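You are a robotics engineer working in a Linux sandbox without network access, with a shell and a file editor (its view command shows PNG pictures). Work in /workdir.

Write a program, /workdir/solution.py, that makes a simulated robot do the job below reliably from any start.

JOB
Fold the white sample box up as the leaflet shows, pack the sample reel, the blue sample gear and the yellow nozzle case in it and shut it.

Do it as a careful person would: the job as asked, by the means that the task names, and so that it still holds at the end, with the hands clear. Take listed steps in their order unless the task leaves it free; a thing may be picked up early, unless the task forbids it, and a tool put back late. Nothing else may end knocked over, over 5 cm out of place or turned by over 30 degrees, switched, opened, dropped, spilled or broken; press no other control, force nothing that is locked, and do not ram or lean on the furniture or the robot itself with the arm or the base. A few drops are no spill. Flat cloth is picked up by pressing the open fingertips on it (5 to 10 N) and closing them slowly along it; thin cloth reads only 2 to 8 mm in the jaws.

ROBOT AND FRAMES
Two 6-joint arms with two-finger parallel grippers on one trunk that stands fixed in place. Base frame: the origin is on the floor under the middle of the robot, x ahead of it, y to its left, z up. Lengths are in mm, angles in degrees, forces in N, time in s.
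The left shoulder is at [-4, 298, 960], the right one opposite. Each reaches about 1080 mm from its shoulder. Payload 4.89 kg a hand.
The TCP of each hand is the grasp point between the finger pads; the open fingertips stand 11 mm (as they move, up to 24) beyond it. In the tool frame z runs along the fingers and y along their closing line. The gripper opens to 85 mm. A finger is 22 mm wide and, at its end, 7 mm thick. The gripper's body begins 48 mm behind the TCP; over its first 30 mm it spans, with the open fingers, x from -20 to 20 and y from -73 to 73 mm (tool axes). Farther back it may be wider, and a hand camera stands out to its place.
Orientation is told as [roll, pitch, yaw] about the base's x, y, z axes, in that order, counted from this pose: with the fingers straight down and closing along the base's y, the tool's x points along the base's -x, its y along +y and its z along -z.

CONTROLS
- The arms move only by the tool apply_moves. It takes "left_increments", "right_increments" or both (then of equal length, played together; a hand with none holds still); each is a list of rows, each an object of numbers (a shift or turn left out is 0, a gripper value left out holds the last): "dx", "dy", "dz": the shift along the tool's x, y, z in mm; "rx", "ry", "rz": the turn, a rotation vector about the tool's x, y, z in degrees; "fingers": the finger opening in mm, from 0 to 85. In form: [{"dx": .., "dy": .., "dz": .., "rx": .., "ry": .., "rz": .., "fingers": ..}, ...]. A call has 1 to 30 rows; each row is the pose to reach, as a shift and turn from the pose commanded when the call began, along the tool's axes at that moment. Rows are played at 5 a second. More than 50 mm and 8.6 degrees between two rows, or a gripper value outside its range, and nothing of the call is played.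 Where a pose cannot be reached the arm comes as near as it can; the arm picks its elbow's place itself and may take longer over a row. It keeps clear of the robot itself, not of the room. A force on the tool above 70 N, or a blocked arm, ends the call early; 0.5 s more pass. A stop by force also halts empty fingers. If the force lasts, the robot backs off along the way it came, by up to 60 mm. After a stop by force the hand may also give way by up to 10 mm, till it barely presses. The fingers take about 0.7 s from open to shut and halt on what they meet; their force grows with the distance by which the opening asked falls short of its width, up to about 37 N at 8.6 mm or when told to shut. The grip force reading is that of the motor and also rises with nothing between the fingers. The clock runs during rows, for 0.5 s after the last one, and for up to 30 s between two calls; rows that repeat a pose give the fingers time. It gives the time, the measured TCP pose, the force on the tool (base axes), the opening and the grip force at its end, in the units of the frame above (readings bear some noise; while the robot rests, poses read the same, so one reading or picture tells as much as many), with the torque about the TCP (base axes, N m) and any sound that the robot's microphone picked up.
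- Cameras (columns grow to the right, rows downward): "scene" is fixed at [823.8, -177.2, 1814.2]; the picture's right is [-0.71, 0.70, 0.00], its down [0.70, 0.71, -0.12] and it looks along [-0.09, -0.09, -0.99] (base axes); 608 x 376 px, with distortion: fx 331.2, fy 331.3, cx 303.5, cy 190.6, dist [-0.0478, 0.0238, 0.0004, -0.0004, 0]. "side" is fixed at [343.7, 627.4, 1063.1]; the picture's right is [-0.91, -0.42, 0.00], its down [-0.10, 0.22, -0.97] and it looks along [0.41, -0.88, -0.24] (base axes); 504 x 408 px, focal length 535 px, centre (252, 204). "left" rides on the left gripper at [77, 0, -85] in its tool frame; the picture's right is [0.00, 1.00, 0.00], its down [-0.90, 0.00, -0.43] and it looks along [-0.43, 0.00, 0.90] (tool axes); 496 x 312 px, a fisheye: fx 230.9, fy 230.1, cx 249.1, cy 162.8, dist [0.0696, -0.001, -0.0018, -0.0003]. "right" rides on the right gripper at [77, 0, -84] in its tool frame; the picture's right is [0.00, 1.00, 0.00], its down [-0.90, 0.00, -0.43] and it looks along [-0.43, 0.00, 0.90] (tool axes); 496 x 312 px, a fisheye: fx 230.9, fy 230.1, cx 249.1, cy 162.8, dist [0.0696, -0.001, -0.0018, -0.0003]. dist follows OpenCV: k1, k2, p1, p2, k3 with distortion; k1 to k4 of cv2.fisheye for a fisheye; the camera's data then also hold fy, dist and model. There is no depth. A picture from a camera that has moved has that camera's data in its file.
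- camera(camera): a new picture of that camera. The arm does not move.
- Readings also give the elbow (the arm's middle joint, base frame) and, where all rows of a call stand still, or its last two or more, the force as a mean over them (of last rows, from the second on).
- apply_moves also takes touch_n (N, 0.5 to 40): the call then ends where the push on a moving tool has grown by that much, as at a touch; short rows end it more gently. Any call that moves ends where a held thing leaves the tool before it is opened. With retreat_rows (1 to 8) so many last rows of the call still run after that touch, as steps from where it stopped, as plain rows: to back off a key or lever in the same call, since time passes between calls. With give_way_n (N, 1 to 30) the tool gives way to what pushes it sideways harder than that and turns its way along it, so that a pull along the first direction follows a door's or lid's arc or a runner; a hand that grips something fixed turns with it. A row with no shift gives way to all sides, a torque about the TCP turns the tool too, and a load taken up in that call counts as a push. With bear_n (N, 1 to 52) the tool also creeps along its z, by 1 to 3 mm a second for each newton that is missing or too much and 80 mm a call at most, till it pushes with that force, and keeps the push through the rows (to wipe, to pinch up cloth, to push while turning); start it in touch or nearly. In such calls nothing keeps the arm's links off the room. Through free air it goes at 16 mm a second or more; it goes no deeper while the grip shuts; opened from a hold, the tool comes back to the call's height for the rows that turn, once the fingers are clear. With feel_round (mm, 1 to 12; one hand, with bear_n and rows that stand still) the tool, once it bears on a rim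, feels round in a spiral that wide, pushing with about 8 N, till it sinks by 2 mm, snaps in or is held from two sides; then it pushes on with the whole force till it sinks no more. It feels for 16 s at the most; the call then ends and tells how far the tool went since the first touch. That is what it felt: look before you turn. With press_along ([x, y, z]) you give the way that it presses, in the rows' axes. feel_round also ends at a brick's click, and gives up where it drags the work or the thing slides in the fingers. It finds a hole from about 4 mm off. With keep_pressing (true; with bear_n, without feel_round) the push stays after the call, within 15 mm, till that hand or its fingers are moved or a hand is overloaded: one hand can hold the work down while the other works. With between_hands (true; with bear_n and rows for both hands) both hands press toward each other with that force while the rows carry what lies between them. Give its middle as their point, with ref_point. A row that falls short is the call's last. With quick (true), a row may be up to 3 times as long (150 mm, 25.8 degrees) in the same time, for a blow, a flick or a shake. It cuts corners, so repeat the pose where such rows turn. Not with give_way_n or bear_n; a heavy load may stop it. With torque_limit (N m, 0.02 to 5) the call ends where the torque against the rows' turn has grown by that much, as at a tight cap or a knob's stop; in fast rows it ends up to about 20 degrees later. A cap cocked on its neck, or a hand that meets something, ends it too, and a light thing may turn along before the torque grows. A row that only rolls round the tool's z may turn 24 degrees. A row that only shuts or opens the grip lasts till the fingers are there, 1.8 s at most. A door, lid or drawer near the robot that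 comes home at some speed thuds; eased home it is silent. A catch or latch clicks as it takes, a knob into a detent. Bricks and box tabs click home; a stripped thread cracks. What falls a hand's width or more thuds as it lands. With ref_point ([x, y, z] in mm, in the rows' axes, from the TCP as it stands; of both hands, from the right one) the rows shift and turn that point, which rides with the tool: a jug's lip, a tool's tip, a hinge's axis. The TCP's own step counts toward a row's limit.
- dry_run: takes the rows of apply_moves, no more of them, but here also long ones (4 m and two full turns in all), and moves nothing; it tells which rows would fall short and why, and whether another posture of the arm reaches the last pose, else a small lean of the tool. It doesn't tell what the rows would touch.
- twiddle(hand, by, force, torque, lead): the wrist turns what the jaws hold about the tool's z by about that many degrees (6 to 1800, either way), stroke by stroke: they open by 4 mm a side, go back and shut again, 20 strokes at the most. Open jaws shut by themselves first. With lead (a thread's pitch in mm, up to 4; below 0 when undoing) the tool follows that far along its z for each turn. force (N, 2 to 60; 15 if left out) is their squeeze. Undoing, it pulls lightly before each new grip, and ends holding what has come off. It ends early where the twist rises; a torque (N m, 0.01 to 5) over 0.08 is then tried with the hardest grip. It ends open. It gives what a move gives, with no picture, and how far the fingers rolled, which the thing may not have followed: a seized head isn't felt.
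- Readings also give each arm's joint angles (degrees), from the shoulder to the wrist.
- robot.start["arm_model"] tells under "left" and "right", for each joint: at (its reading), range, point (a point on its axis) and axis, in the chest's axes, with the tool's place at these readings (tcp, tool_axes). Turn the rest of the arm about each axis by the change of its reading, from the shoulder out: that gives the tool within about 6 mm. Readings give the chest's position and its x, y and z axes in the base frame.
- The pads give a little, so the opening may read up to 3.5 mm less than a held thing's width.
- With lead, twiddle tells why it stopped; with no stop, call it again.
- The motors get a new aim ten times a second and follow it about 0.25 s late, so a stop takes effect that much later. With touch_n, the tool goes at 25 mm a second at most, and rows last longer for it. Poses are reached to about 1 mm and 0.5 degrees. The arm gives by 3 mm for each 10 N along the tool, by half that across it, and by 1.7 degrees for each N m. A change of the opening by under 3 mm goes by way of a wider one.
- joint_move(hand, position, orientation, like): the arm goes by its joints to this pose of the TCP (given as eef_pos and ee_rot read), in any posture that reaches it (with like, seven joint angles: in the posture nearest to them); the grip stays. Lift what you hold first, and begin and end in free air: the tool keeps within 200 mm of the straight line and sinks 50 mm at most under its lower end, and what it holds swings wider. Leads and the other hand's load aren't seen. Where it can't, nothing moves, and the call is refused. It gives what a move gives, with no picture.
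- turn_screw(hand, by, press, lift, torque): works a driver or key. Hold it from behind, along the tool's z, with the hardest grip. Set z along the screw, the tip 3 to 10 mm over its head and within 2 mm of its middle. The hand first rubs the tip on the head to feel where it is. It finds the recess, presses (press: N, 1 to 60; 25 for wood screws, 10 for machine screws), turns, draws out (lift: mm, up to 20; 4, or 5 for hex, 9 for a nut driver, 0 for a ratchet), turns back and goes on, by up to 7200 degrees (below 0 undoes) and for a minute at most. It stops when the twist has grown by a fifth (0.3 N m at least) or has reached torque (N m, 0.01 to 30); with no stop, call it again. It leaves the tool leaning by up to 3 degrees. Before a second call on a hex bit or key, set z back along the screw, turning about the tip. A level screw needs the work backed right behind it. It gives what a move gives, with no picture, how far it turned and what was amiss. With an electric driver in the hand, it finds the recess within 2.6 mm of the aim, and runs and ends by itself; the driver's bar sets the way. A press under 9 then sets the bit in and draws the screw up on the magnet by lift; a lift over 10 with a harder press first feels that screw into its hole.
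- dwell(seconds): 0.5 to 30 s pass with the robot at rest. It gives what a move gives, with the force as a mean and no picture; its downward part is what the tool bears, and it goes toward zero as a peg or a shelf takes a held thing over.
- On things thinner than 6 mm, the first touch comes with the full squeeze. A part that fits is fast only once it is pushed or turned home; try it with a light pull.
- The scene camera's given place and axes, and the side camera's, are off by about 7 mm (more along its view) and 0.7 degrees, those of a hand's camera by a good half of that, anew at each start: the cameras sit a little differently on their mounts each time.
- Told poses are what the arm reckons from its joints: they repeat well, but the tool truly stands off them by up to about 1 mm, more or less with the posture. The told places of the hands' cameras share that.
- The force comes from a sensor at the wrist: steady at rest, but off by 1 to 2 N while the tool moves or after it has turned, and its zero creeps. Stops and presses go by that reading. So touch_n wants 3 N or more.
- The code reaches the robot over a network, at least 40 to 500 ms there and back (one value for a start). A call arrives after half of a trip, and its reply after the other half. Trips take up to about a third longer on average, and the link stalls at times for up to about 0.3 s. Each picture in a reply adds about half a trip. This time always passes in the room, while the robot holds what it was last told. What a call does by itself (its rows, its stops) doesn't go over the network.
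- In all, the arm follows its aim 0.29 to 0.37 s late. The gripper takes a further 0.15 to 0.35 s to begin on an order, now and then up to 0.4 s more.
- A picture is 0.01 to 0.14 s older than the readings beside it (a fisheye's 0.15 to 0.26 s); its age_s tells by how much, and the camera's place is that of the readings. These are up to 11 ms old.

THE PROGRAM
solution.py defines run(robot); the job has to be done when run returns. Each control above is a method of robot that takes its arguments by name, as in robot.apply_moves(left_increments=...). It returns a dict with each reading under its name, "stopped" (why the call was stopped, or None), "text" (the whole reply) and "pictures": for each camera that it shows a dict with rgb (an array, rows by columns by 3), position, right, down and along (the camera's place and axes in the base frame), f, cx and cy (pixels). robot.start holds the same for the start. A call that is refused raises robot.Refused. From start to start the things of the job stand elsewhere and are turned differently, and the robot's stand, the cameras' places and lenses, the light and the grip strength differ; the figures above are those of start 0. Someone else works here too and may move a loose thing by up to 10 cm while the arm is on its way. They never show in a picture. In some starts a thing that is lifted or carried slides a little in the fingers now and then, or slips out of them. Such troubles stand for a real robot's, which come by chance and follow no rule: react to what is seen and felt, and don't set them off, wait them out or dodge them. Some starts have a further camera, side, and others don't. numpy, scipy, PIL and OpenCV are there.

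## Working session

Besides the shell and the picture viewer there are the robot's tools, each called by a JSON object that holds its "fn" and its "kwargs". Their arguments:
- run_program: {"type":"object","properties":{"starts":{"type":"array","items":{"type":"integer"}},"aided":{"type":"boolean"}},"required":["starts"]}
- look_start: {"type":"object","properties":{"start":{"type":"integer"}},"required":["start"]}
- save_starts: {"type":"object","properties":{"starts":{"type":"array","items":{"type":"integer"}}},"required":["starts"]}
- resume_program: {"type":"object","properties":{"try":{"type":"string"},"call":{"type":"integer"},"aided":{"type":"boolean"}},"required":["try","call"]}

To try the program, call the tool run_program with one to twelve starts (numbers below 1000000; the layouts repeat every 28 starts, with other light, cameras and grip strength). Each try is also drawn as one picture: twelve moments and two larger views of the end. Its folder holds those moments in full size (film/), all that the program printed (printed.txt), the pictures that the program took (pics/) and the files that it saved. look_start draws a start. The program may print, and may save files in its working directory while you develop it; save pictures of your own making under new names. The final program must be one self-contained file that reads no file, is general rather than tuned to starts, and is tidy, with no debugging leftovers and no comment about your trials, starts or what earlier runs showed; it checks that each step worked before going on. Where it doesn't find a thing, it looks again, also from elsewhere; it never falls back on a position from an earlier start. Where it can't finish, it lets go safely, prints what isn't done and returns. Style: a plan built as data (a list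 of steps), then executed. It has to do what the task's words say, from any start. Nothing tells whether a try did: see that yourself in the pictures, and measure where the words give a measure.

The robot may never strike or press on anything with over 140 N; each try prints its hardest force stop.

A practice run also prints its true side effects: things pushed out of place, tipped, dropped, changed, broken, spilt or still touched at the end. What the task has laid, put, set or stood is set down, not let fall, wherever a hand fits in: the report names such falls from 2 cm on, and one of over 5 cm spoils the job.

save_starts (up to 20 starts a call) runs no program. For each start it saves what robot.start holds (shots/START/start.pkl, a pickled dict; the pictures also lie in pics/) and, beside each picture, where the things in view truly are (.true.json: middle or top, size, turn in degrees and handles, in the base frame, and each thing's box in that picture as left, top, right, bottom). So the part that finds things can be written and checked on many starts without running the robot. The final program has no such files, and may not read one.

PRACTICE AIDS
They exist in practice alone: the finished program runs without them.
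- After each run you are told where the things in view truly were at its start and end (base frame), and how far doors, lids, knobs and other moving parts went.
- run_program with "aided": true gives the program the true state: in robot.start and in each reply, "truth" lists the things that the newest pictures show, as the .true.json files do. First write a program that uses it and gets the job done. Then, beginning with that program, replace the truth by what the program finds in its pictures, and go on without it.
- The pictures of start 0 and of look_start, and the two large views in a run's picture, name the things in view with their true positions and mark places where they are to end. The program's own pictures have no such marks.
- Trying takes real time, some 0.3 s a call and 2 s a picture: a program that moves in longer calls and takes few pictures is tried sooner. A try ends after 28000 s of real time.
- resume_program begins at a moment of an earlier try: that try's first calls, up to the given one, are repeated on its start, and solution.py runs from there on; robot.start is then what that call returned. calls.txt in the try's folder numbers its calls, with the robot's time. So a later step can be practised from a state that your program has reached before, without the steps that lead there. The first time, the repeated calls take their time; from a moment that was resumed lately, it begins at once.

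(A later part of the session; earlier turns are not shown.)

{"fn": "run_program", "kwargs": {"starts": [29,31,37,48], "aided": true}}

```text
start 29: the program ran to its end; ended at 252 s after 135 calls; force stops 3, the hardest at 92 N; side effects: none; picture: runs/038_start29/film.png
truly, at the start (base frame, mm): white sample box middle [617.0, -129.0, 741.0], turned -1.0 degrees; sample reel middle [731.0, -285.0, 749.0], turned 51.0 degrees; white sample box inside top [617.0, -128.0, 742.0], turned -1.0 degrees; blue sample gear middle [712.0, -389.0, 748.0], turned 128.0 degrees; yellow nozzle case middle [574.0, -248.0, 750.0], turned -42.0 degrees; white sample box left lid wing middle [522.0, 64.0, 741.0], turned to 0.0 degrees (shut 90.0, open 0.0); white sample box lid middle [620.0, 59.0, 741.0], turned to -0.0 degrees (shut 90.0, open 0.0); white sample box lid flap middle [621.0, 148.0, 741.0], turned to -0.0 degrees (shut 90.0, open 0.0); white sample box left back ear middle [511.0, -32.0, 741.0], turned to 0.0 degrees (shut 90.0, open 0.0); white sample box back wall middle [618.0, -33.0, 741.0], turned to -0.0 degrees (shut 90.0, open 0.0); white sample box inner wall middle [615.0, -283.0, 741.0], turned to 0.0 degrees (shut 90.0, open 0.0); white sample box right lid wing middle [718.0, 62.0, 741.0], turned to 0.0 degrees (shut 90.0, open 0.0); white sample box left front ear middle [508.0, -224.0, 741.0], turned to 0.0 degrees (shut 90.0, open 0.0); white sample box wall top middle [615.0, -254.0, 741.0], turned to 0.0 degrees (shut 90.0, open 0.0); white sample box front wall middle [616.0, -226.0, 741.0], turned to -0.0 degrees (shut 90.0, open 0.0); white sample box right back ear middle [726.0, -35.0, 741.0], turned to 0.0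 degrees (shut 90.0, open 0.0)
truly, at the end (base frame, mm): white sample box middle [617.0, -129.0, 741.0], turned -1.0 degrees; sample reel middle [542.0, -389.0, 749.0], turned 51.0 degrees; white sample box inside top [617.0, -128.0, 742.0], turned -1.0 degrees; blue sample gear middle [712.0, -389.0, 748.0], turned 128.0 degrees; yellow nozzle case middle [621.0, -388.0, 748.0], turned -42.0 degrees; white sample box front wall middle [616.0, -225.0, 741.0], turned to 0.0 degrees (shut 90.0, open 0.0); white sample box wall top middle [616.0, -254.0, 741.0], turned to -0.0 degrees (shut 90.0, open 0.0); white sample box inner wall middle [616.0, -282.0, 741.0], turned to -0.0 degrees (shut 90.0, open 0.0); white sample box left front ear middle [509.0, -224.0, 741.0], turned to 0.0 degrees (shut 90.0, open 0.0); white sample box left side middle [510.0, -128.0, 741.0], turned to 0.0 degrees (shut 90.0, open 0.0); white sample box right front ear middle [723.0, -226.0, 741.0], turned to 0.0 degrees (shut 90.0, open 0.0); white sample box right side middle [725.0, -130.0, 741.0], turned to 0.0 degrees (shut 90.0, open 0.0); white sample box back wall middle [618.0, -33.0, 741.0], turned to 0.0 degrees (shut 90.0, open 0.0); white sample box left back ear middle [511.0, -32.0, 741.0], turned to 0.0 degrees (shut 90.0, open 0.0); white sample box right back ear middle [725.0, -34.0, 741.0], turned to 0.0 degrees (shut 90.0, open 0.0); white sample box lid middle [619.0, 60.0, 741.0], turned to -0.0 degrees (shut 90.0, open 0.0)
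truly, parts that move: white sample box left lid wing turns from 90 (shut) to 0 (open) degrees: 0 at the start, 0 to 0 on the way, 0 at the end; white sample box lid turns from 90 (shut) to 0 (open) degrees: -0 at the start, -0 to -0 on the way, -0 at the end; white sample box lid flap turns from 90 (shut) to 0 (open) degrees: -0 at the start, -0 to -0 on the way, 0 at the end; white sample box left back ear turns from 90 (shut) to 0 (open) degrees: 0 at the start, 0 to 0 on the way, 0 at the end; white sample box back wall turns from 90 (shut) to 0 (open) degrees: -0 at the start, -0 to -0 on the way, 0 at the end; white sample box inner wall turns from 90 (shut) to 0 (open) degrees: 0 at the start, 0 to 0 on the way, -0 at the end; white sample box right lid wing turns from 90 (shut) to 0 (open) degrees: 0 at the start, 0 to 0 on the way, -0 at the end; white sample box left front ear turns from 90 (shut) to 0 (open) degrees: 0 at the start, 0 to 0 on the way, 0 at the end
Could not calibrate the cameras: stopped in row 4 (left hand): the force on the tool passed its limit at 89 N (the readings are from after the stop) (hand on the other arm); the commanded pose is now the measured one
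Could not calibrate the cameras: stopped in row 4 (left hand): the force on the tool passed its limit at 90 N (the readings are from after the stop) (hand on the other arm); the commanded pose is now the measured one
Could not calibrate the cameras: stopped in row 4 (left hand): the force on the tool passed its limit at 92 N (the readings are from after the stop) (hand on the other arm); the commanded pose is now the measured one
FAILED 2

start 31: the program crashed; ended at 776 s after 321 calls; force stops 0; side effects: none; picture: runs/038_start31/film.png
truly, at the start (base frame, mm): white sample box middle [751.0, -21.0, 741.0], turned 0.0 degrees; sample reel middle [830.0, -321.0, 749.0], turned 108.0 degrees; white sample box inside top [751.0, -20.0, 742.0], turned 0.0 degrees; blue sample gear middle [833.0, -453.0, 748.0], turned -34.0 degrees; yellow nozzle case middle [681.0, -349.0, 748.0], turned 3.0 degrees; white sample box left back ear middle [645.0, 75.0, 741.0], turned to 0.0 degrees (shut 90.0, open 0.0); white sample box left side middle [644.0, -20.0, 741.0], turned to -0.0 degrees (shut 90.0, open 0.0); white sample box left lid wing middle [655.0, 172.0, 741.0], turned to 0.0 degrees (shut 90.0, open 0.0); white sample box back wall middle [752.0, 75.0, 741.0], turned to -0.0 degrees (shut 90.0, open 0.0); white sample box lid middle [752.0, 168.0, 741.0], turned to 0.0 degrees (shut 90.0, open 0.0); white sample box left front ear middle [643.0, -117.0, 741.0], turned to -0.0 degrees (shut 90.0, open 0.0); white sample box lid flap middle [753.0, 256.0, 741.0], turned to 0.0 degrees (shut 90.0, open 0.0); white sample box right back ear middle [859.0, 74.0, 741.0], turned to 0.0 degrees (shut 90.0, open 0.0); white sample box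 front wall middle [751.0, -117.0, 741.0], turned to -0.0 degrees (shut 90.0, open 0.0); white sample box right lid wing middle [850.0, 171.0, 741.0], turned to 0.0 degrees (shut 90.0, open 0.0); white sample box right side middle [859.0, -21.0, 741.0], turned to -0.0 degrees (shut 90.0, open 0.0)
truly, at the end (base frame, mm): white sample box middle [708.0, 76.0, 741.0], turned -2.0 degrees; sample reel middle [697.0, 51.0, 751.0], turned 45.0 degrees; white sample box inside top [708.0, 77.0, 742.0], turned -2.0 degrees; blue sample gear middle [833.0, -453.0, 748.0], turned -34.0 degrees; yellow nozzle case middle [681.0, -349.0, 748.0], turned 3.0 degrees; white sample box lid flap middle [715.0, 283.0, 882.0], turned to 59.5 degrees (shut 90.0, open 0.0); white sample box wall top middle [705.0, 8.0, 794.0], turned to 87.2 degrees (shut 90.0, open 0.0); white sample box front wall middle [705.0, 6.0, 768.0], turned to 89.5 degrees (shut 90.0, open 0.0); white sample box lid middle [714.0, 236.0, 818.0], turned to 0.1 degrees (shut 90.0, open 0.0); white sample box inner wall middle [705.0, 11.0, 768.0], turned to 92.1 degrees (shut 90.0, open 0.0); white sample box right front ear middle [757.0, 6.0, 767.0], turned to 89.6 degrees (shut 90.0, open 0.0); white sample box left lid wing middle [637.0, 229.0, 836.0], turned to 93.5 degrees (shut 90.0, open 0.0); white sample box left front ear middle [653.0, 10.0, 767.0], turned to 89.6 degrees (shut 90.0, open 0.0); white sample box right lid wing middle [789.0, 223.0, 836.0], turned to 94.4 degrees (shut 90.0, open 0.0); white sample box right side middle [789.0, 73.0, 768.0], turned to 89.8 degrees (shut 90.0, open 0.0); white sample box left side middle [627.0, 79.0, 768.0], turned to 90.0 degrees (shut 90.0,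 open 0.0)
truly, parts that move: white sample box left back ear turns from 90 (shut) to 0 (open) degrees: 0 at the start, -29.6 to 167.3 on the way, 88 at the end; white sample box left side turns from 90 (shut) to 0 (open) degrees: -0 at the start, -0 to 150.5 on the way, 90 at the end; white sample box left lid wing turns from 90 (shut) to 0 (open) degrees: 0 at the start, 0 to 156.5 on the way, 93.5 at the end; white sample box back wall turns from 90 (shut) to 0 (open) degrees: -0 at the start, -2.3 to 40.1 on the way, 40.1 at the end; white sample box lid turns from 90 (shut) to 0 (open) degrees: 0 at the start, -1.2 to 11.6 on the way, 0.1 at the end; white sample box left front ear turns from 90 (shut) to 0 (open) degrees: -0 at the start, -29.7 to 164.8 on the way, 89.6 at the end; white sample box lid flap turns from 90 (shut) to 0 (open) degrees: 0 at the start, 0 to 103.1 on the way, 59.5 at the end; white sample box right back ear turns from 90 (shut) to 0 (open) degrees: 0 at the start, -27.7 to 165.3 on the way, 87.2 at the end
Could not pack the reel: out of reach
Traceback (most recent call last):
  File "solution.py", line 4, in run
    def run(robot): dev.run(robot,)
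                    ~~~~~~~^^^^^^^^
  File "/workdir/dev.py", line 95, in run
    if not carry_out(job,step): log('FAILED',step.what); print('FAILED',i); return
           ~~~~~~~~~^^^^^^^^^^
  File "/workdir/src/90_plan.py", line 51, in carry_out
    step.action(job, *step.arguments)
    ~~~~~~~~~~~^^^^^^^^^^^^^^^^^^^^^^
  File "/workdir/src/80_pack.py", line 11, in pack
    grasp = pick_up(job, sample)
  File "/workdir/src/65_samples.py", line 64, in pick_up
    expected, grasp = job.samples[sample], grasp_pose(job, sample)
                      ~~~~~~~~~~~^^^^^^^^
KeyError: Sample(name='reel', colour='red', length=54, width=54, height=18, round=True)

start 37: the program ran to its end; ended at 824 s after 398 calls; force stops 0; side effects: none; picture: runs/038_start37/film.png
truly, at the start (base frame, mm): white sample box middle [731.0, -24.0, 741.0], turned 38.0 degrees; sample reel middle [808.0, -445.0, 749.0], turned 159.0 degrees; white sample box inside top [731.0, -23.0, 742.0], turned 38.0 degrees; blue sample gear middle [757.0, -269.0, 748.0], turned -147.0 degrees; yellow nozzle case middle [722.0, -352.0, 748.0], turned 175.0 degrees; white sample box left back ear middle [588.0, -14.0, 741.0], turned to 0.0 degrees (shut 90.0, open 0.0); white sample box left lid wing middle [536.0, 68.0, 741.0], turned to 0.0 degrees (shut 90.0, open 0.0); white sample box back wall middle [672.0, 52.0, 741.0], turned to -0.0 degrees (shut 90.0, open 0.0); white sample box lid middle [616.0, 125.0, 741.0], turned to -0.0 degrees (shut 90.0, open 0.0); white sample box left side middle [646.0, -90.0, 741.0], turned to -0.0 degrees (shut 90.0, open 0.0); white sample box lid flap middle [562.0, 195.0, 741.0], turned to 0.0 degrees (shut 90.0, open 0.0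); white sample box right lid wing middle [691.0, 188.0, 741.0], turned to 0.0 degrees (shut 90.0, open 0.0); white sample box right back ear middle [758.0, 117.0, 741.0], turned to 0.0 degrees (shut 90.0, open 0.0); white sample box left front ear middle [706.0, -166.0, 741.0], turned to -0.0 degrees (shut 90.0, open 0.0); white sample box front wall middle [790.0, -100.0, 741.0], turned to -0.0 degrees (shut 90.0, open 0.0); white sample box right side middle [816.0, 42.0, 741.0], turned to -0.0 degrees (shut 90.0, open 0.0)
truly, at the end (base frame, mm): white sample box middle [661.0, 67.0, 741.0], turned -2.0 degrees; sample reel middle [650.0, 41.0, 751.0], turned 107.0 degrees; white sample box inside top [661.0, 68.0, 742.0], turned -2.0 degrees; blue sample gear middle [650.0, 94.0, 750.0], turned -10.0 degrees; yellow nozzle case middle [704.0, 69.0, 750.0], turned 178.0 degrees; white sample box wall top middle [659.0, -1.0, 794.0], turned to 88.8 degrees (shut 90.0, open 0.0); white sample box front wall middle [659.0, -3.0, 768.0], turned to 89.5 degrees (shut 90.0, open 0.0); white sample box inner wall middle [659.0, 2.0, 768.0], turned to 90.4 degrees (shut 90.0, open 0.0); white sample box lid flap middle [659.0, 5.0, 770.0], turned to 87.1 degrees (shut 90.0, open 0.0); white sample box right front ear middle [711.0, -3.0, 768.0], turned to 89.6 degrees (shut 90.0, open 0.0); white sample box left front ear middle [607.0, 1.0, 768.0], turned to 89.6 degrees (shut 90.0, open 0.0); white sample box lid middle [662.0, 72.0, 793.0], turned to 92.7 degrees (shut 90.0, open 0.0); white sample box right lid wing middle [737.0, 66.0, 773.0], turned to 95.1 degrees (shut 90.0, open 0.0); white sample box left lid wing middle [586.0, 72.0, 773.0], turned to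 94.3 degrees (shut 90.0, open 0.0); white sample box right side middle [743.0, 64.0, 768.0], turned to 89.3 degrees (shut 90.0, open 0.0); white sample box left side middle [580.0, 70.0, 768.0], turned to 89.3 degrees (shut 90.0, open 0.0)
truly, parts that move: white sample box left back ear turns from 90 (shut) to 0 (open) degrees: 0 at the start, -27.7 to 168.5 on the way, 89.5 at the end; white sample box left lid wing turns from 90 (shut) to 0 (open) degrees: 0 at the start, 0 to 158.2 on the way, 94.3 at the end; white sample box back wall turns from 90 (shut) to 0 (open) degrees: -0 at the start, -1.8 to 90.5 on the way, 87.8 at the end; white sample box lid turns from 90 (shut) to 0 (open) degrees: -0 at the start, -0.9 to 92.7 on the way, 92.7 at the end; white sample box left side turns from 90 (shut) to 0 (open) degrees: -0 at the start, -0 to 149.9 on the way, 89.3 at the end; white sample box lid flap turns from 90 (shut) to 0 (open) degrees: 0 at the start, 0 to 116.2 on the way, 87.1 at the end; white sample box right lid wing turns from 90 (shut) to 0 (open) degrees: 0 at the start, 0 to 159.6 on the way, 95.1 at the end; white sample box right back ear turns from 90 (shut) to 0 (open) degrees: 0 at the start, -27.7 to 166.3 on the way, 89.5 at the end

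start 48: the program ran to its end; ended at 82 s after 53 calls; force stops 0; side effects: none; picture: runs/038_start48/film.png
truly, at the start (base frame, mm): white sample box middle [751.0, -145.0, 741.0], turned -39.0 degrees; sample reel middle [948.0, -385.0, 749.0], turned 8.0 degrees; white sample box inside top [751.0, -144.0, 742.0], turned -39.0 degrees; blue sample gear middle [853.0, -378.0, 748.0], turned 173.0 degrees; yellow nozzle case middle [773.0, -437.0, 748.0], turned -34.0 degrees; white sample box left back ear middle [728.0, -3.0, 741.0], turned to 0.0 degrees (shut 90.0, open 0.0); white sample box left lid wing middle [796.0, 66.0, 741.0], turned to 0.0 degrees (shut 90.0, open 0.0); white sample box left side middle [667.0, -77.0, 741.0], turned to -0.0 degrees (shut 90.0, open 0.0); white sample box back wall middle [812.0, -70.0, 741.0], turned to -0.0 degrees (shut 90.0, open 0.0); white sample box left front ear middle [607.0, -152.0, 741.0], turned to -0.0 degrees (shut 90.0, open 0.0); white sample box lid middle [870.0, 1.0, 741.0], turned to 0.0 degrees (shut 90.0, open 0.0); white sample box lid flap middle [926.0, 70.0, 741.0], turned to 0.0 degrees (shut 90.0, open 0.0); white sample box inner wall middle [654.0, -264.0, 741.0], turned to -0.0 degrees (shut 90.0, open 0.0); white sample box front wall middle [690.0, -219.0, 741.0], turned to -0.0 degrees (shut 90.0, open 0.0); white sample box wall top middle [672.0, -242.0, 741.0], turned to -0.0 degrees (shut 90.0, open 0.0); white sample box right back ear middle [894.0, -139.0, 741.0], turned to 0.0 degrees (shut 90.0, open 0.0)
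truly, at the end (base frame, mm): white sample box middle [751.0, -145.0, 741.0], turned -39.0 degrees; sample reel middle [948.0, -385.0, 749.0], turned 8.0 degrees; white sample box inside top [751.0, -144.0, 742.0], turned -39.0 degrees; blue sample gear middle [853.0, -378.0, 748.0], turned 173.0 degrees; yellow nozzle case middle [773.0, -437.0, 748.0], turned -34.0 degrees; white sample box left side middle [667.0, -77.0, 741.0], turned to 0.0 degrees (shut 90.0, open 0.0); white sample box left front ear middle [607.0, -152.0, 741.0], turned to -0.0 degrees (shut 90.0, open 0.0); white sample box front wall middle [690.0, -219.0, 741.0], turned to -0.0 degrees (shut 90.0, open 0.0); white sample box left back ear middle [728.0, -3.0, 741.0], turned to 0.0 degrees (shut 90.0, open 0.0); white sample box back wall middle [812.0, -70.0, 741.0], turned to 0.0 degrees (shut 90.0, open 0.0); white sample box wall top middle [672.0, -242.0, 741.0], turned to -0.0 degrees (shut 90.0, open 0.0); white sample box inner wall middle [654.0, -264.0, 741.0], turned to -0.0 degrees (shut 90.0, open 0.0); white sample box right side middle [834.0, -213.0, 741.0], turned to 0.0 degrees (shut 90.0, open 0.0); white sample box right front ear middle [773.0, -287.0, 741.0], turned to -0.0 degrees (shut 90.0, open 0.0); white sample box right back ear middle [894.0, -139.0, 741.0], turned to 0.0 degrees (shut 90.0, open 0.0); white sample box left lid wing middle [796.0, 66.0, 741.0], turned to -0.0 degrees (shut 90.0, open 0.0)
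truly, parts that move: white sample box left back ear turns from 90 (shut) to 0 (open) degrees: 0 at the start, 0 to 0 on the way, 0 at the end; white sample box left lid wing turns from 90 (shut) to 0 (open) degrees: 0 at the start, 0 to 0 on the way, -0 at the end; white sample box left side turns from 90 (shut) to 0 (open) degrees: -0 at the start, -0 to -0 on the way, 0 at the end; white sample box back wall turns from 90 (shut) to 0 (open) degrees: -0 at the start, -0 to -0 on the way, 0 at the end; white sample box left front ear turns from 90 (shut) to 0 (open) degrees: -0 at the start, -0 to -0 on the way, -0 at the end; white sample box lid turns from 90 (shut) to 0 (open) degrees: 0 at the start, 0 to 0 on the way, -0 at the end; white sample box lid flap turns from 90 (shut) to 0 (open) degrees: 0 at the start, 0 to 0 on the way, 0 at the end; white sample box inner wall turns from 90 (shut) to 0 (open) degrees: -0 at the start, -0 to -0 on the way, -0 at the end
Could not calibrate the cameras: out of reach
Could not back off: out of reach
Could not calibrate the cameras: out of reach
Could not back off: out of reach
Could not calibrate the cameras: out of reach
Could not back off: out of reach
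FAILED 2
```

```bash
cd /workdir; ./sm 038
```

```text
== 038_start29 | Could not calibrate the cameras: stopped in row 4 (left hand): the force on the tool passed its limit at 89 N (the readings are from after the stop) (hand on the other arm); the commanded pose is now the measured one / Could not calibrate the cameras: stopped in row 4 (left hand): the force on the tool passed its limit at 90 N (the readings are from after the stop) (hand on the other arm); the com
  2  [66] travel<calibrate_cameras:66 L[-0.4,51.3,156.6]w14.0 | stopped in row 4 (left hand): the force on the tool passed its limit at 89 N (the readings are from after the stop) (hand on the other arm);
  2  [98] travel<calibrate_cameras:66 L[0.3,52.8,157.8]w7.6 | stopped in row 4 (left hand): the force on the tool passed its limit at 90 N (the readings are from after the stop) (hand on the other arm);
  2  [130] travel<calibrate_cameras:66 L[-0.6,53.4,154.4]w9.2 | stopped in row 4 (left hand): the force on the tool passed its limit at 92 N (the readings are from after the stop) (hand on the other arm);
  minshare 9.00 median err 
  11  LOOK 186 right 864/1015 err x-1.0 y+1.6 z+0.2 yaw-0.3 FW=52(44)
  12  [219] grip<lock_front_wall:162 R[-37.6,-67.1,26.6]w9.3 | WT=90 IW=90 box[707,77,744,-1,3] heard: click, click
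  17  [319] travel<hover R[10.8,107.4,180.3]w0.0 | right hand out of reach, approached as far as the arm can: row 12 (row 12: joint 3 at its end (1 is at the shoulder); short by 12.0 mm and 5
  minshare 0.72 median err [-0.75  0.7   0.2 ]
== 038_start37 | 
  11  LOOK 186 right 700/971 err x-1.4 y+0.8 z-0.1 yaw-0.3 FW=55(46)
  12  [222] grip<lock_front_wall:162 R[-38.1,-67.5,27.0]w9.1 | WT=92 IW=88 box[661,76,743,-1,2] heard: click, click
  END 398 823.8 LS=89 RS=89 LF=90 LB=90 RB=90 FW=90 BW=88 LID=93 LW=94 RW=95 FL=87 RF=90 WT=89 IW=90
  minshare 0.72 median err [-0.7  0.  -0.1]
== 038_start48 | Could not calibrate the cameras: out of reach / Could not back off: out of reach / Could not calibrate the cameras: out of reach / Could not back off: out of reach / Could not calibrate the cameras: out of reach / Could not back off: out of reach / FAILED 2
  2  [40] travel<calibrate_cameras:66 L[-61.1,-8.1,132.9]w0.0 | left hand out of reach, approached as far as the arm can: row 1 (row 1: the arm would meet the other arm; short by 36.0 mm and 1.0 degrees)
  2  [41] back_off:41 L[-61.0,-8.4,133.5]w0.0 | left hand out of reach, approached as far as the arm can: row 1 (row 1: the arm would meet the other arm; short by 5.0 mm and 0.0 degrees)
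  2  [46] travel<calibrate_cameras:59 R[0.5,-74.6,203.2]w0.0 | right hand out of reach, approached as far as the arm can: row 1 (row 1: the arm would meet the other arm; short by 26.0 mm and 8.0 degrees)
  2  [47] back_off:41 L[-62.5,-11.9,139.0]w0.0 | left hand out of reach, approached as far as the arm can: row 1 (row 1: the arm would meet the other arm; short by 7.0 mm and 0.0 degrees)
  2  [52] travel<calibrate_cameras:59 R[0.5,-74.3,203.2]w0.0 | right hand out of reach, approached as far as the arm can: row 1 (row 1: the arm would meet the other arm; short by 25.0 mm and 8.0 degrees)
  2  [53] back_off:41 L[-62.5,-11.7,139.0]w0.0 | left hand out of reach, approached as far as the arm can: row 1 (row 1: the arm would meet the other arm; short by 7.0 mm and 0.0 degrees)
  minshare 9.00 median err 
```

```bash
cd /workdir && ls && wc -l src/*.py
```

```text
__pycache__
camlib.py
dev.py
devlib.py
ed.py
kin.py
lg
lib0.py
lib1.py
ll
mk
mont.py
o1.py
pics
pv
runs
shots
sm
solution.py
src
st.py
st2.py
st3.py
start0
sv
t1.py
t10.py
t11.py
t12.py
t13.py
t2.py
t3.py
t4.py
t5.py
t6.py
t7.py
t8.py
t9.py
v
   94 src/10_base.py
   72 src/20_model.py
   68 src/30_shot.py
  154 src/40_findbox.py
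   56 src/45_finditems.py
  110 src/50_arms.py
  125 src/60_job.py
  110 src/65_samples.py
  104 src/70_prepare.py
  209 src/75_fold.py
   69 src/80_pack.py
   69 src/90_plan.py
 1240 total
```

```bash
cd /workdir && cat src/10_base.py src/20_model.py src/30_shot.py
```

```text
"""Fold the white sample box, pack the reel, the gear and the nozzle case, and shut it.

Box frame: the origin lies on the table under the middle of the box's floor, y points
toward the lid, z up.  Lengths are in mm, angles in degrees, forces in N.
"""
import re
from collections import namedtuple
from functools import cached_property
from itertools import product

import cv2
import numpy as np
from scipy.ndimage import gaussian_filter, map_coordinates
from scipy.spatial.transform import Rotation

# ---------------------------------------------------------------- geometry

X, Y, Z = np.eye(3)
LEFT, RIGHT = HANDS = ("left", "right")
FINGERS_DOWN = np.diag([-1.0, 1.0, -1.0])
Pose = namedtuple("Pose", "position axes opening")


def vec(*values):
    return np.array(values, float)


def sind(angle):
    return np.sin(np.radians(angle))


def cosd(angle):
    return np.cos(np.radians(angle))


def wrap(angle, period=360):
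    return (angle + period / 2) % period - period / 2


def turn(axis, angle=1.0):
    return Rotation.from_rotvec(np.radians(angle) * np.asarray(axis, float)).as_matrix()


def rotation_vector(matrix):
    return Rotation.from_matrix(matrix).as_rotvec(degrees=True)


def unit(vector):
    return vector / (np.linalg.norm(vector) + 1e-9)


def span(start, stop, step):
    """Evenly spaced values from start to stop, both included, at most step apart."""
    return np.linspace(start, stop, int(np.ceil(abs(stop - start) / step)) + 1)


class StepFailed(Exception):
    """A step did not have the effect that it should have."""


def attitude(yaw=0, toward=Y, lean=0):
    """Tool axes: fingers down, turned by yaw, then with the wrist leaned toward a direction."""
    return turn(np.cross(Z, toward), lean) @ turn(Z, yaw) @ FINGERS_DOWN


def tip_length(opening):
    """How far the fingertips stand beyond the TCP."""
    return np.sqrt(57.5 ** 2 - (min(opening, 85) / 2 - 5.7) ** 2) - 33


def tip_pose(point, axes, opening, at=(0, 0)):
    """The pose that puts the spot at (tool x, y) of the fingertips on a point."""
    return Pose(point - axes @ (*at, tip_length(opening)), axes, opening)


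def tip_of(pose, at=(0, 0)):
    return pose.position + pose.axes @ (*at, tip_length(pose.opening))


def shifted(pose, by):
    return pose._replace(position=pose.position + by)


def hand_spheres(position, axes, opening):
    """A hand's bulk as (centre, radius) pairs."""
    tip = tip_length(opening)
    spheres = [(0, 0, z, 48) for z in range(-130, -290, -30)] + [(0, 0, -90, 36), (84, 0, -98, 28)]
    for side in (-1, 1):
        spheres += [(0, side * (opening / 2 + 4), tip - back, 14) for back in (5, 15, 25, 35)]
        spheres += [(0, side * (opening / 2 + 16), tip - 52, 22), (0, side * (opening / 4 + 30), -55, 27),
                    (0, side * 45, -78, 28)]
    return [(position + axes @ sphere[:3], sphere[3]) for sphere in spheres]


# ---------------------------------------------------------------- the box

Panel = namedtuple("Panel", "parent outward hinge corners")
HALF_WIDTH, HALF_DEPTH, HEIGHT, LID_LENGTH, CARD = 81.0, 69.5, 53.0, 132.0, 1.5


def symmetric(*corners):
    return [(x, y) for x, y in corners] + [(-x, y) for x, y in reversed(corners)]


def cutting_pattern():
    """The flat blank: each panel's parent, the way it points, its crease and its corners."""
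    panels = {
        "floor": Panel(None, Y, 0, symmetric((81, -69.5), (81, 69.5))),
        "front wall": Panel("floor", -Y, 69.5, symmetric((81, -69.5), (81, -122.7))),
        "wall top": Panel("front wall", -Y, 122.7, symmetric((79, -122.7), (79, -127.6))),
        "inner wall": Panel("wall top", -Y, 127.6, symmetric((79, -127.6), (76, -180))),
        "back wall": Panel("floor", Y, 69.5, symmetric((81, 69.5), (81, 122.5))),
        "lid": Panel("back wall", Y, 122.5, symmetric((77.5, 122.5), (77.5, 254.6))),
        "flap": Panel("lid", Y, 254.6, symmetric((72.5, 254.6), (62, 301))),
    }
    side = [(81, -67.2), (134.3, -67.2), (134.3, 67.2), (81, 67.2)]
    front_ear = [(82.5, -67.2), (82.5, -128), (123, -128), (133, -108), (133, -67.2)]
    back_ear = [(82.5, 67.2), (82.5, 125.5), (123, 125.5), (133, 105.5), (133, 67.2)]
    wing = [(77.5, 127.5), (91, 132), (100, 139), (111, 153), (123.5, 178.5), (123.5, 232.5), (77.5, 250)]
    for name, sign in (("near", -1), ("far", 1)):
        mirror = vec(sign, 1)
        panels[name + " side"] = Panel("floor", sign * X, 81, side * mirror)
        panels[name + " front ear"] = Panel(name + " side", -Y, 67.2, front_ear * mirror)
        panels[name + " back ear"] = Panel(name + " side", Y, 67.2, back_ear * mirror)
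        panels[name + " wing"] = Panel("lid", sign * X, 77.5, wing * mirror)
    return panels


def rim_points(corners, spacing=5):
    """Points all round a flat polygon."""
    corners = np.c_[corners, np.zeros(len(corners))]
    return np.concatenate([np.linspace(a, b, int(np.linalg.norm(b - a) / spacing) + 1, endpoint=False)
                           for a, b in zip(corners, np.roll(corners, -1, axis=0))])


def is_cut(name, point):
    """Whether a point of a panel's rim lies on a cut edge rather than beside another panel."""
    return all(cv2.pointPolygonTest(np.float32(panel.corners), tuple(point[:2]), True) < -3
               for other, panel in PANELS.items() if other != name)


PANELS = cutting_pattern()
RIMS = {name: rim_points(panel.corners) for name, panel in PANELS.items()}
OWNER = np.array([name for name, rim in RIMS.items() for _ in rim])
CUT = np.array([is_cut(name, point) for name, rim in RIMS.items() for point in rim])
FLAT = dict.fromkeys(list(PANELS)[1:], 0.0)


def box_frame(box):
    """Origin and axes of a box, which is a dict of x, y, z, yaw and each panel's fold angle."""
    return vec(box["x"], box["y"], box["z"]), turn(Z, box["yaw"])


def box_rims(box):
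    """The rim points of every panel in the base frame."""
    origin, axes = box_frame(box)
    placed = {"floor": (origin + Z, axes)}
    for name in FLAT:
        panel = PANELS[name]
        shift, axes = placed[panel.parent]
        crease = panel.outward * panel.hinge
        fold = turn((panel.outward[1], -panel.outward[0], 0), box[name])
        placed[name] = (shift + axes @ (crease - fold @ crease), axes @ fold)
    return [RIMS[name] @ axes.T + shift for name, (shift, axes) in placed.items()]


# ---------------------------------------------------------------- pictures

class Shot:
    """One picture with its camera.  mount is the camera's error (shift, turn) in its own axes."""

    def __init__(self, name, picture, mount, hands):
        self.name, self.picture, self.mount, self.hands = name, picture, mount, hands
        self.rgb = np.asarray(picture["rgb"], np.float32)
        smooth = cv2.GaussianBlur(self.rgb, (0, 0), 0.7)
        self.tint = np.median(((smooth + 1) / (smooth.mean(axis=2, keepdims=True) + 1))[smooth[..., 1] > 35], axis=0)
        balanced = smooth / self.tint
        self.brightness = balanced[..., 1] + 15
        self.warmth = cv2.GaussianBlur(balanced @ np.float32([0.5, 0.5, -1]), (0, 0), 0.6)

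    def place(self, mount=None):
        mount = self.mount if mount is None else mount
        axes = np.array([self.picture[key] for key in ("right", "down", "along")], float).T
        return vec(*self.picture["position"]) + axes @ mount[:3], axes @ turn(mount[3:])

    def project(self, points, mount=None):
        position, axes = self.place(mount)
        x, y, z = np.moveaxis((points - position) @ axes, -1, 0)
        lens = self.picture
        k = np.r_[lens.get("dist", ()), np.zeros(5)]
        if lens.get("model") == "fisheye":
            radius = np.hypot(x, y) + 1e-9
            angle = np.arctan2(radius, z)
            scale = angle * np.polyval([k[3], k[2], k[1], k[0], 1], np.minimum(angle, 1.5) ** 2) / radius
            u, v = x * scale, y * scale
        else:
            x, y = x / np.maximum(z, 1), y / np.maximum(z, 1)
            r2 = np.minimum(x * x + y * y, 2)
            scale = np.polyval([k[4], k[1], k[0], 1], r2)
            u = x * scale + 2 * k[2] * x * y + k[3] * (r2 + 2 * x * x)
            v = y * scale + 2 * k[3] * x * y + k[2] * (r2 + 2 * y * y)
        return np.stack([lens["f"] * u + lens["cx"], lens.get("fy", lens["f"]) * v + lens["cy"]], axis=-1)

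    def sees(self, points):
        """Which points lie in the picture and are not hidden by a hand."""
        return self.read(self.clear, self.project(points)) > 0.99

    @cached_property
    def clear(self):
        mask = np.ones(self.warmth.shape, np.float32)
        position, axes = self.place()
        circle = np.array([(cosd(a), sind(a)) for a in range(0, 360, 30)])
        for centre, radius in self.hands:
            ray = centre - position
            if ray @ axes[:, 2] > 0:
                across = np.linalg.svd(ray[None])[2][1:]
                cv2.fillPoly(mask, [np.int32(self.project(centre + radius * circle @ across))], 0)
        return mask

    @staticmethod
    def read(image, pixels):
        return map_coordinates(image, [pixels[..., 1], pixels[..., 0]], order=1)

    def from_above(self, grid):
        """The colours at a grid of points, and where they are valid."""
        pixels = np.float32(self.project(grid))
        return cv2.remap(self.rgb, pixels, None, cv2.INTER_LINEAR), self.read(self.clear, pixels) > 0.99


def level_grid(low, high, z, step):
    xs, ys = np.meshgrid(np.arange(low[0], high[0], step), np.arange(low[1], high[1], step), indexing="ij")
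    return np.dstack([xs, ys, np.full(xs.shape, float(z))])
```

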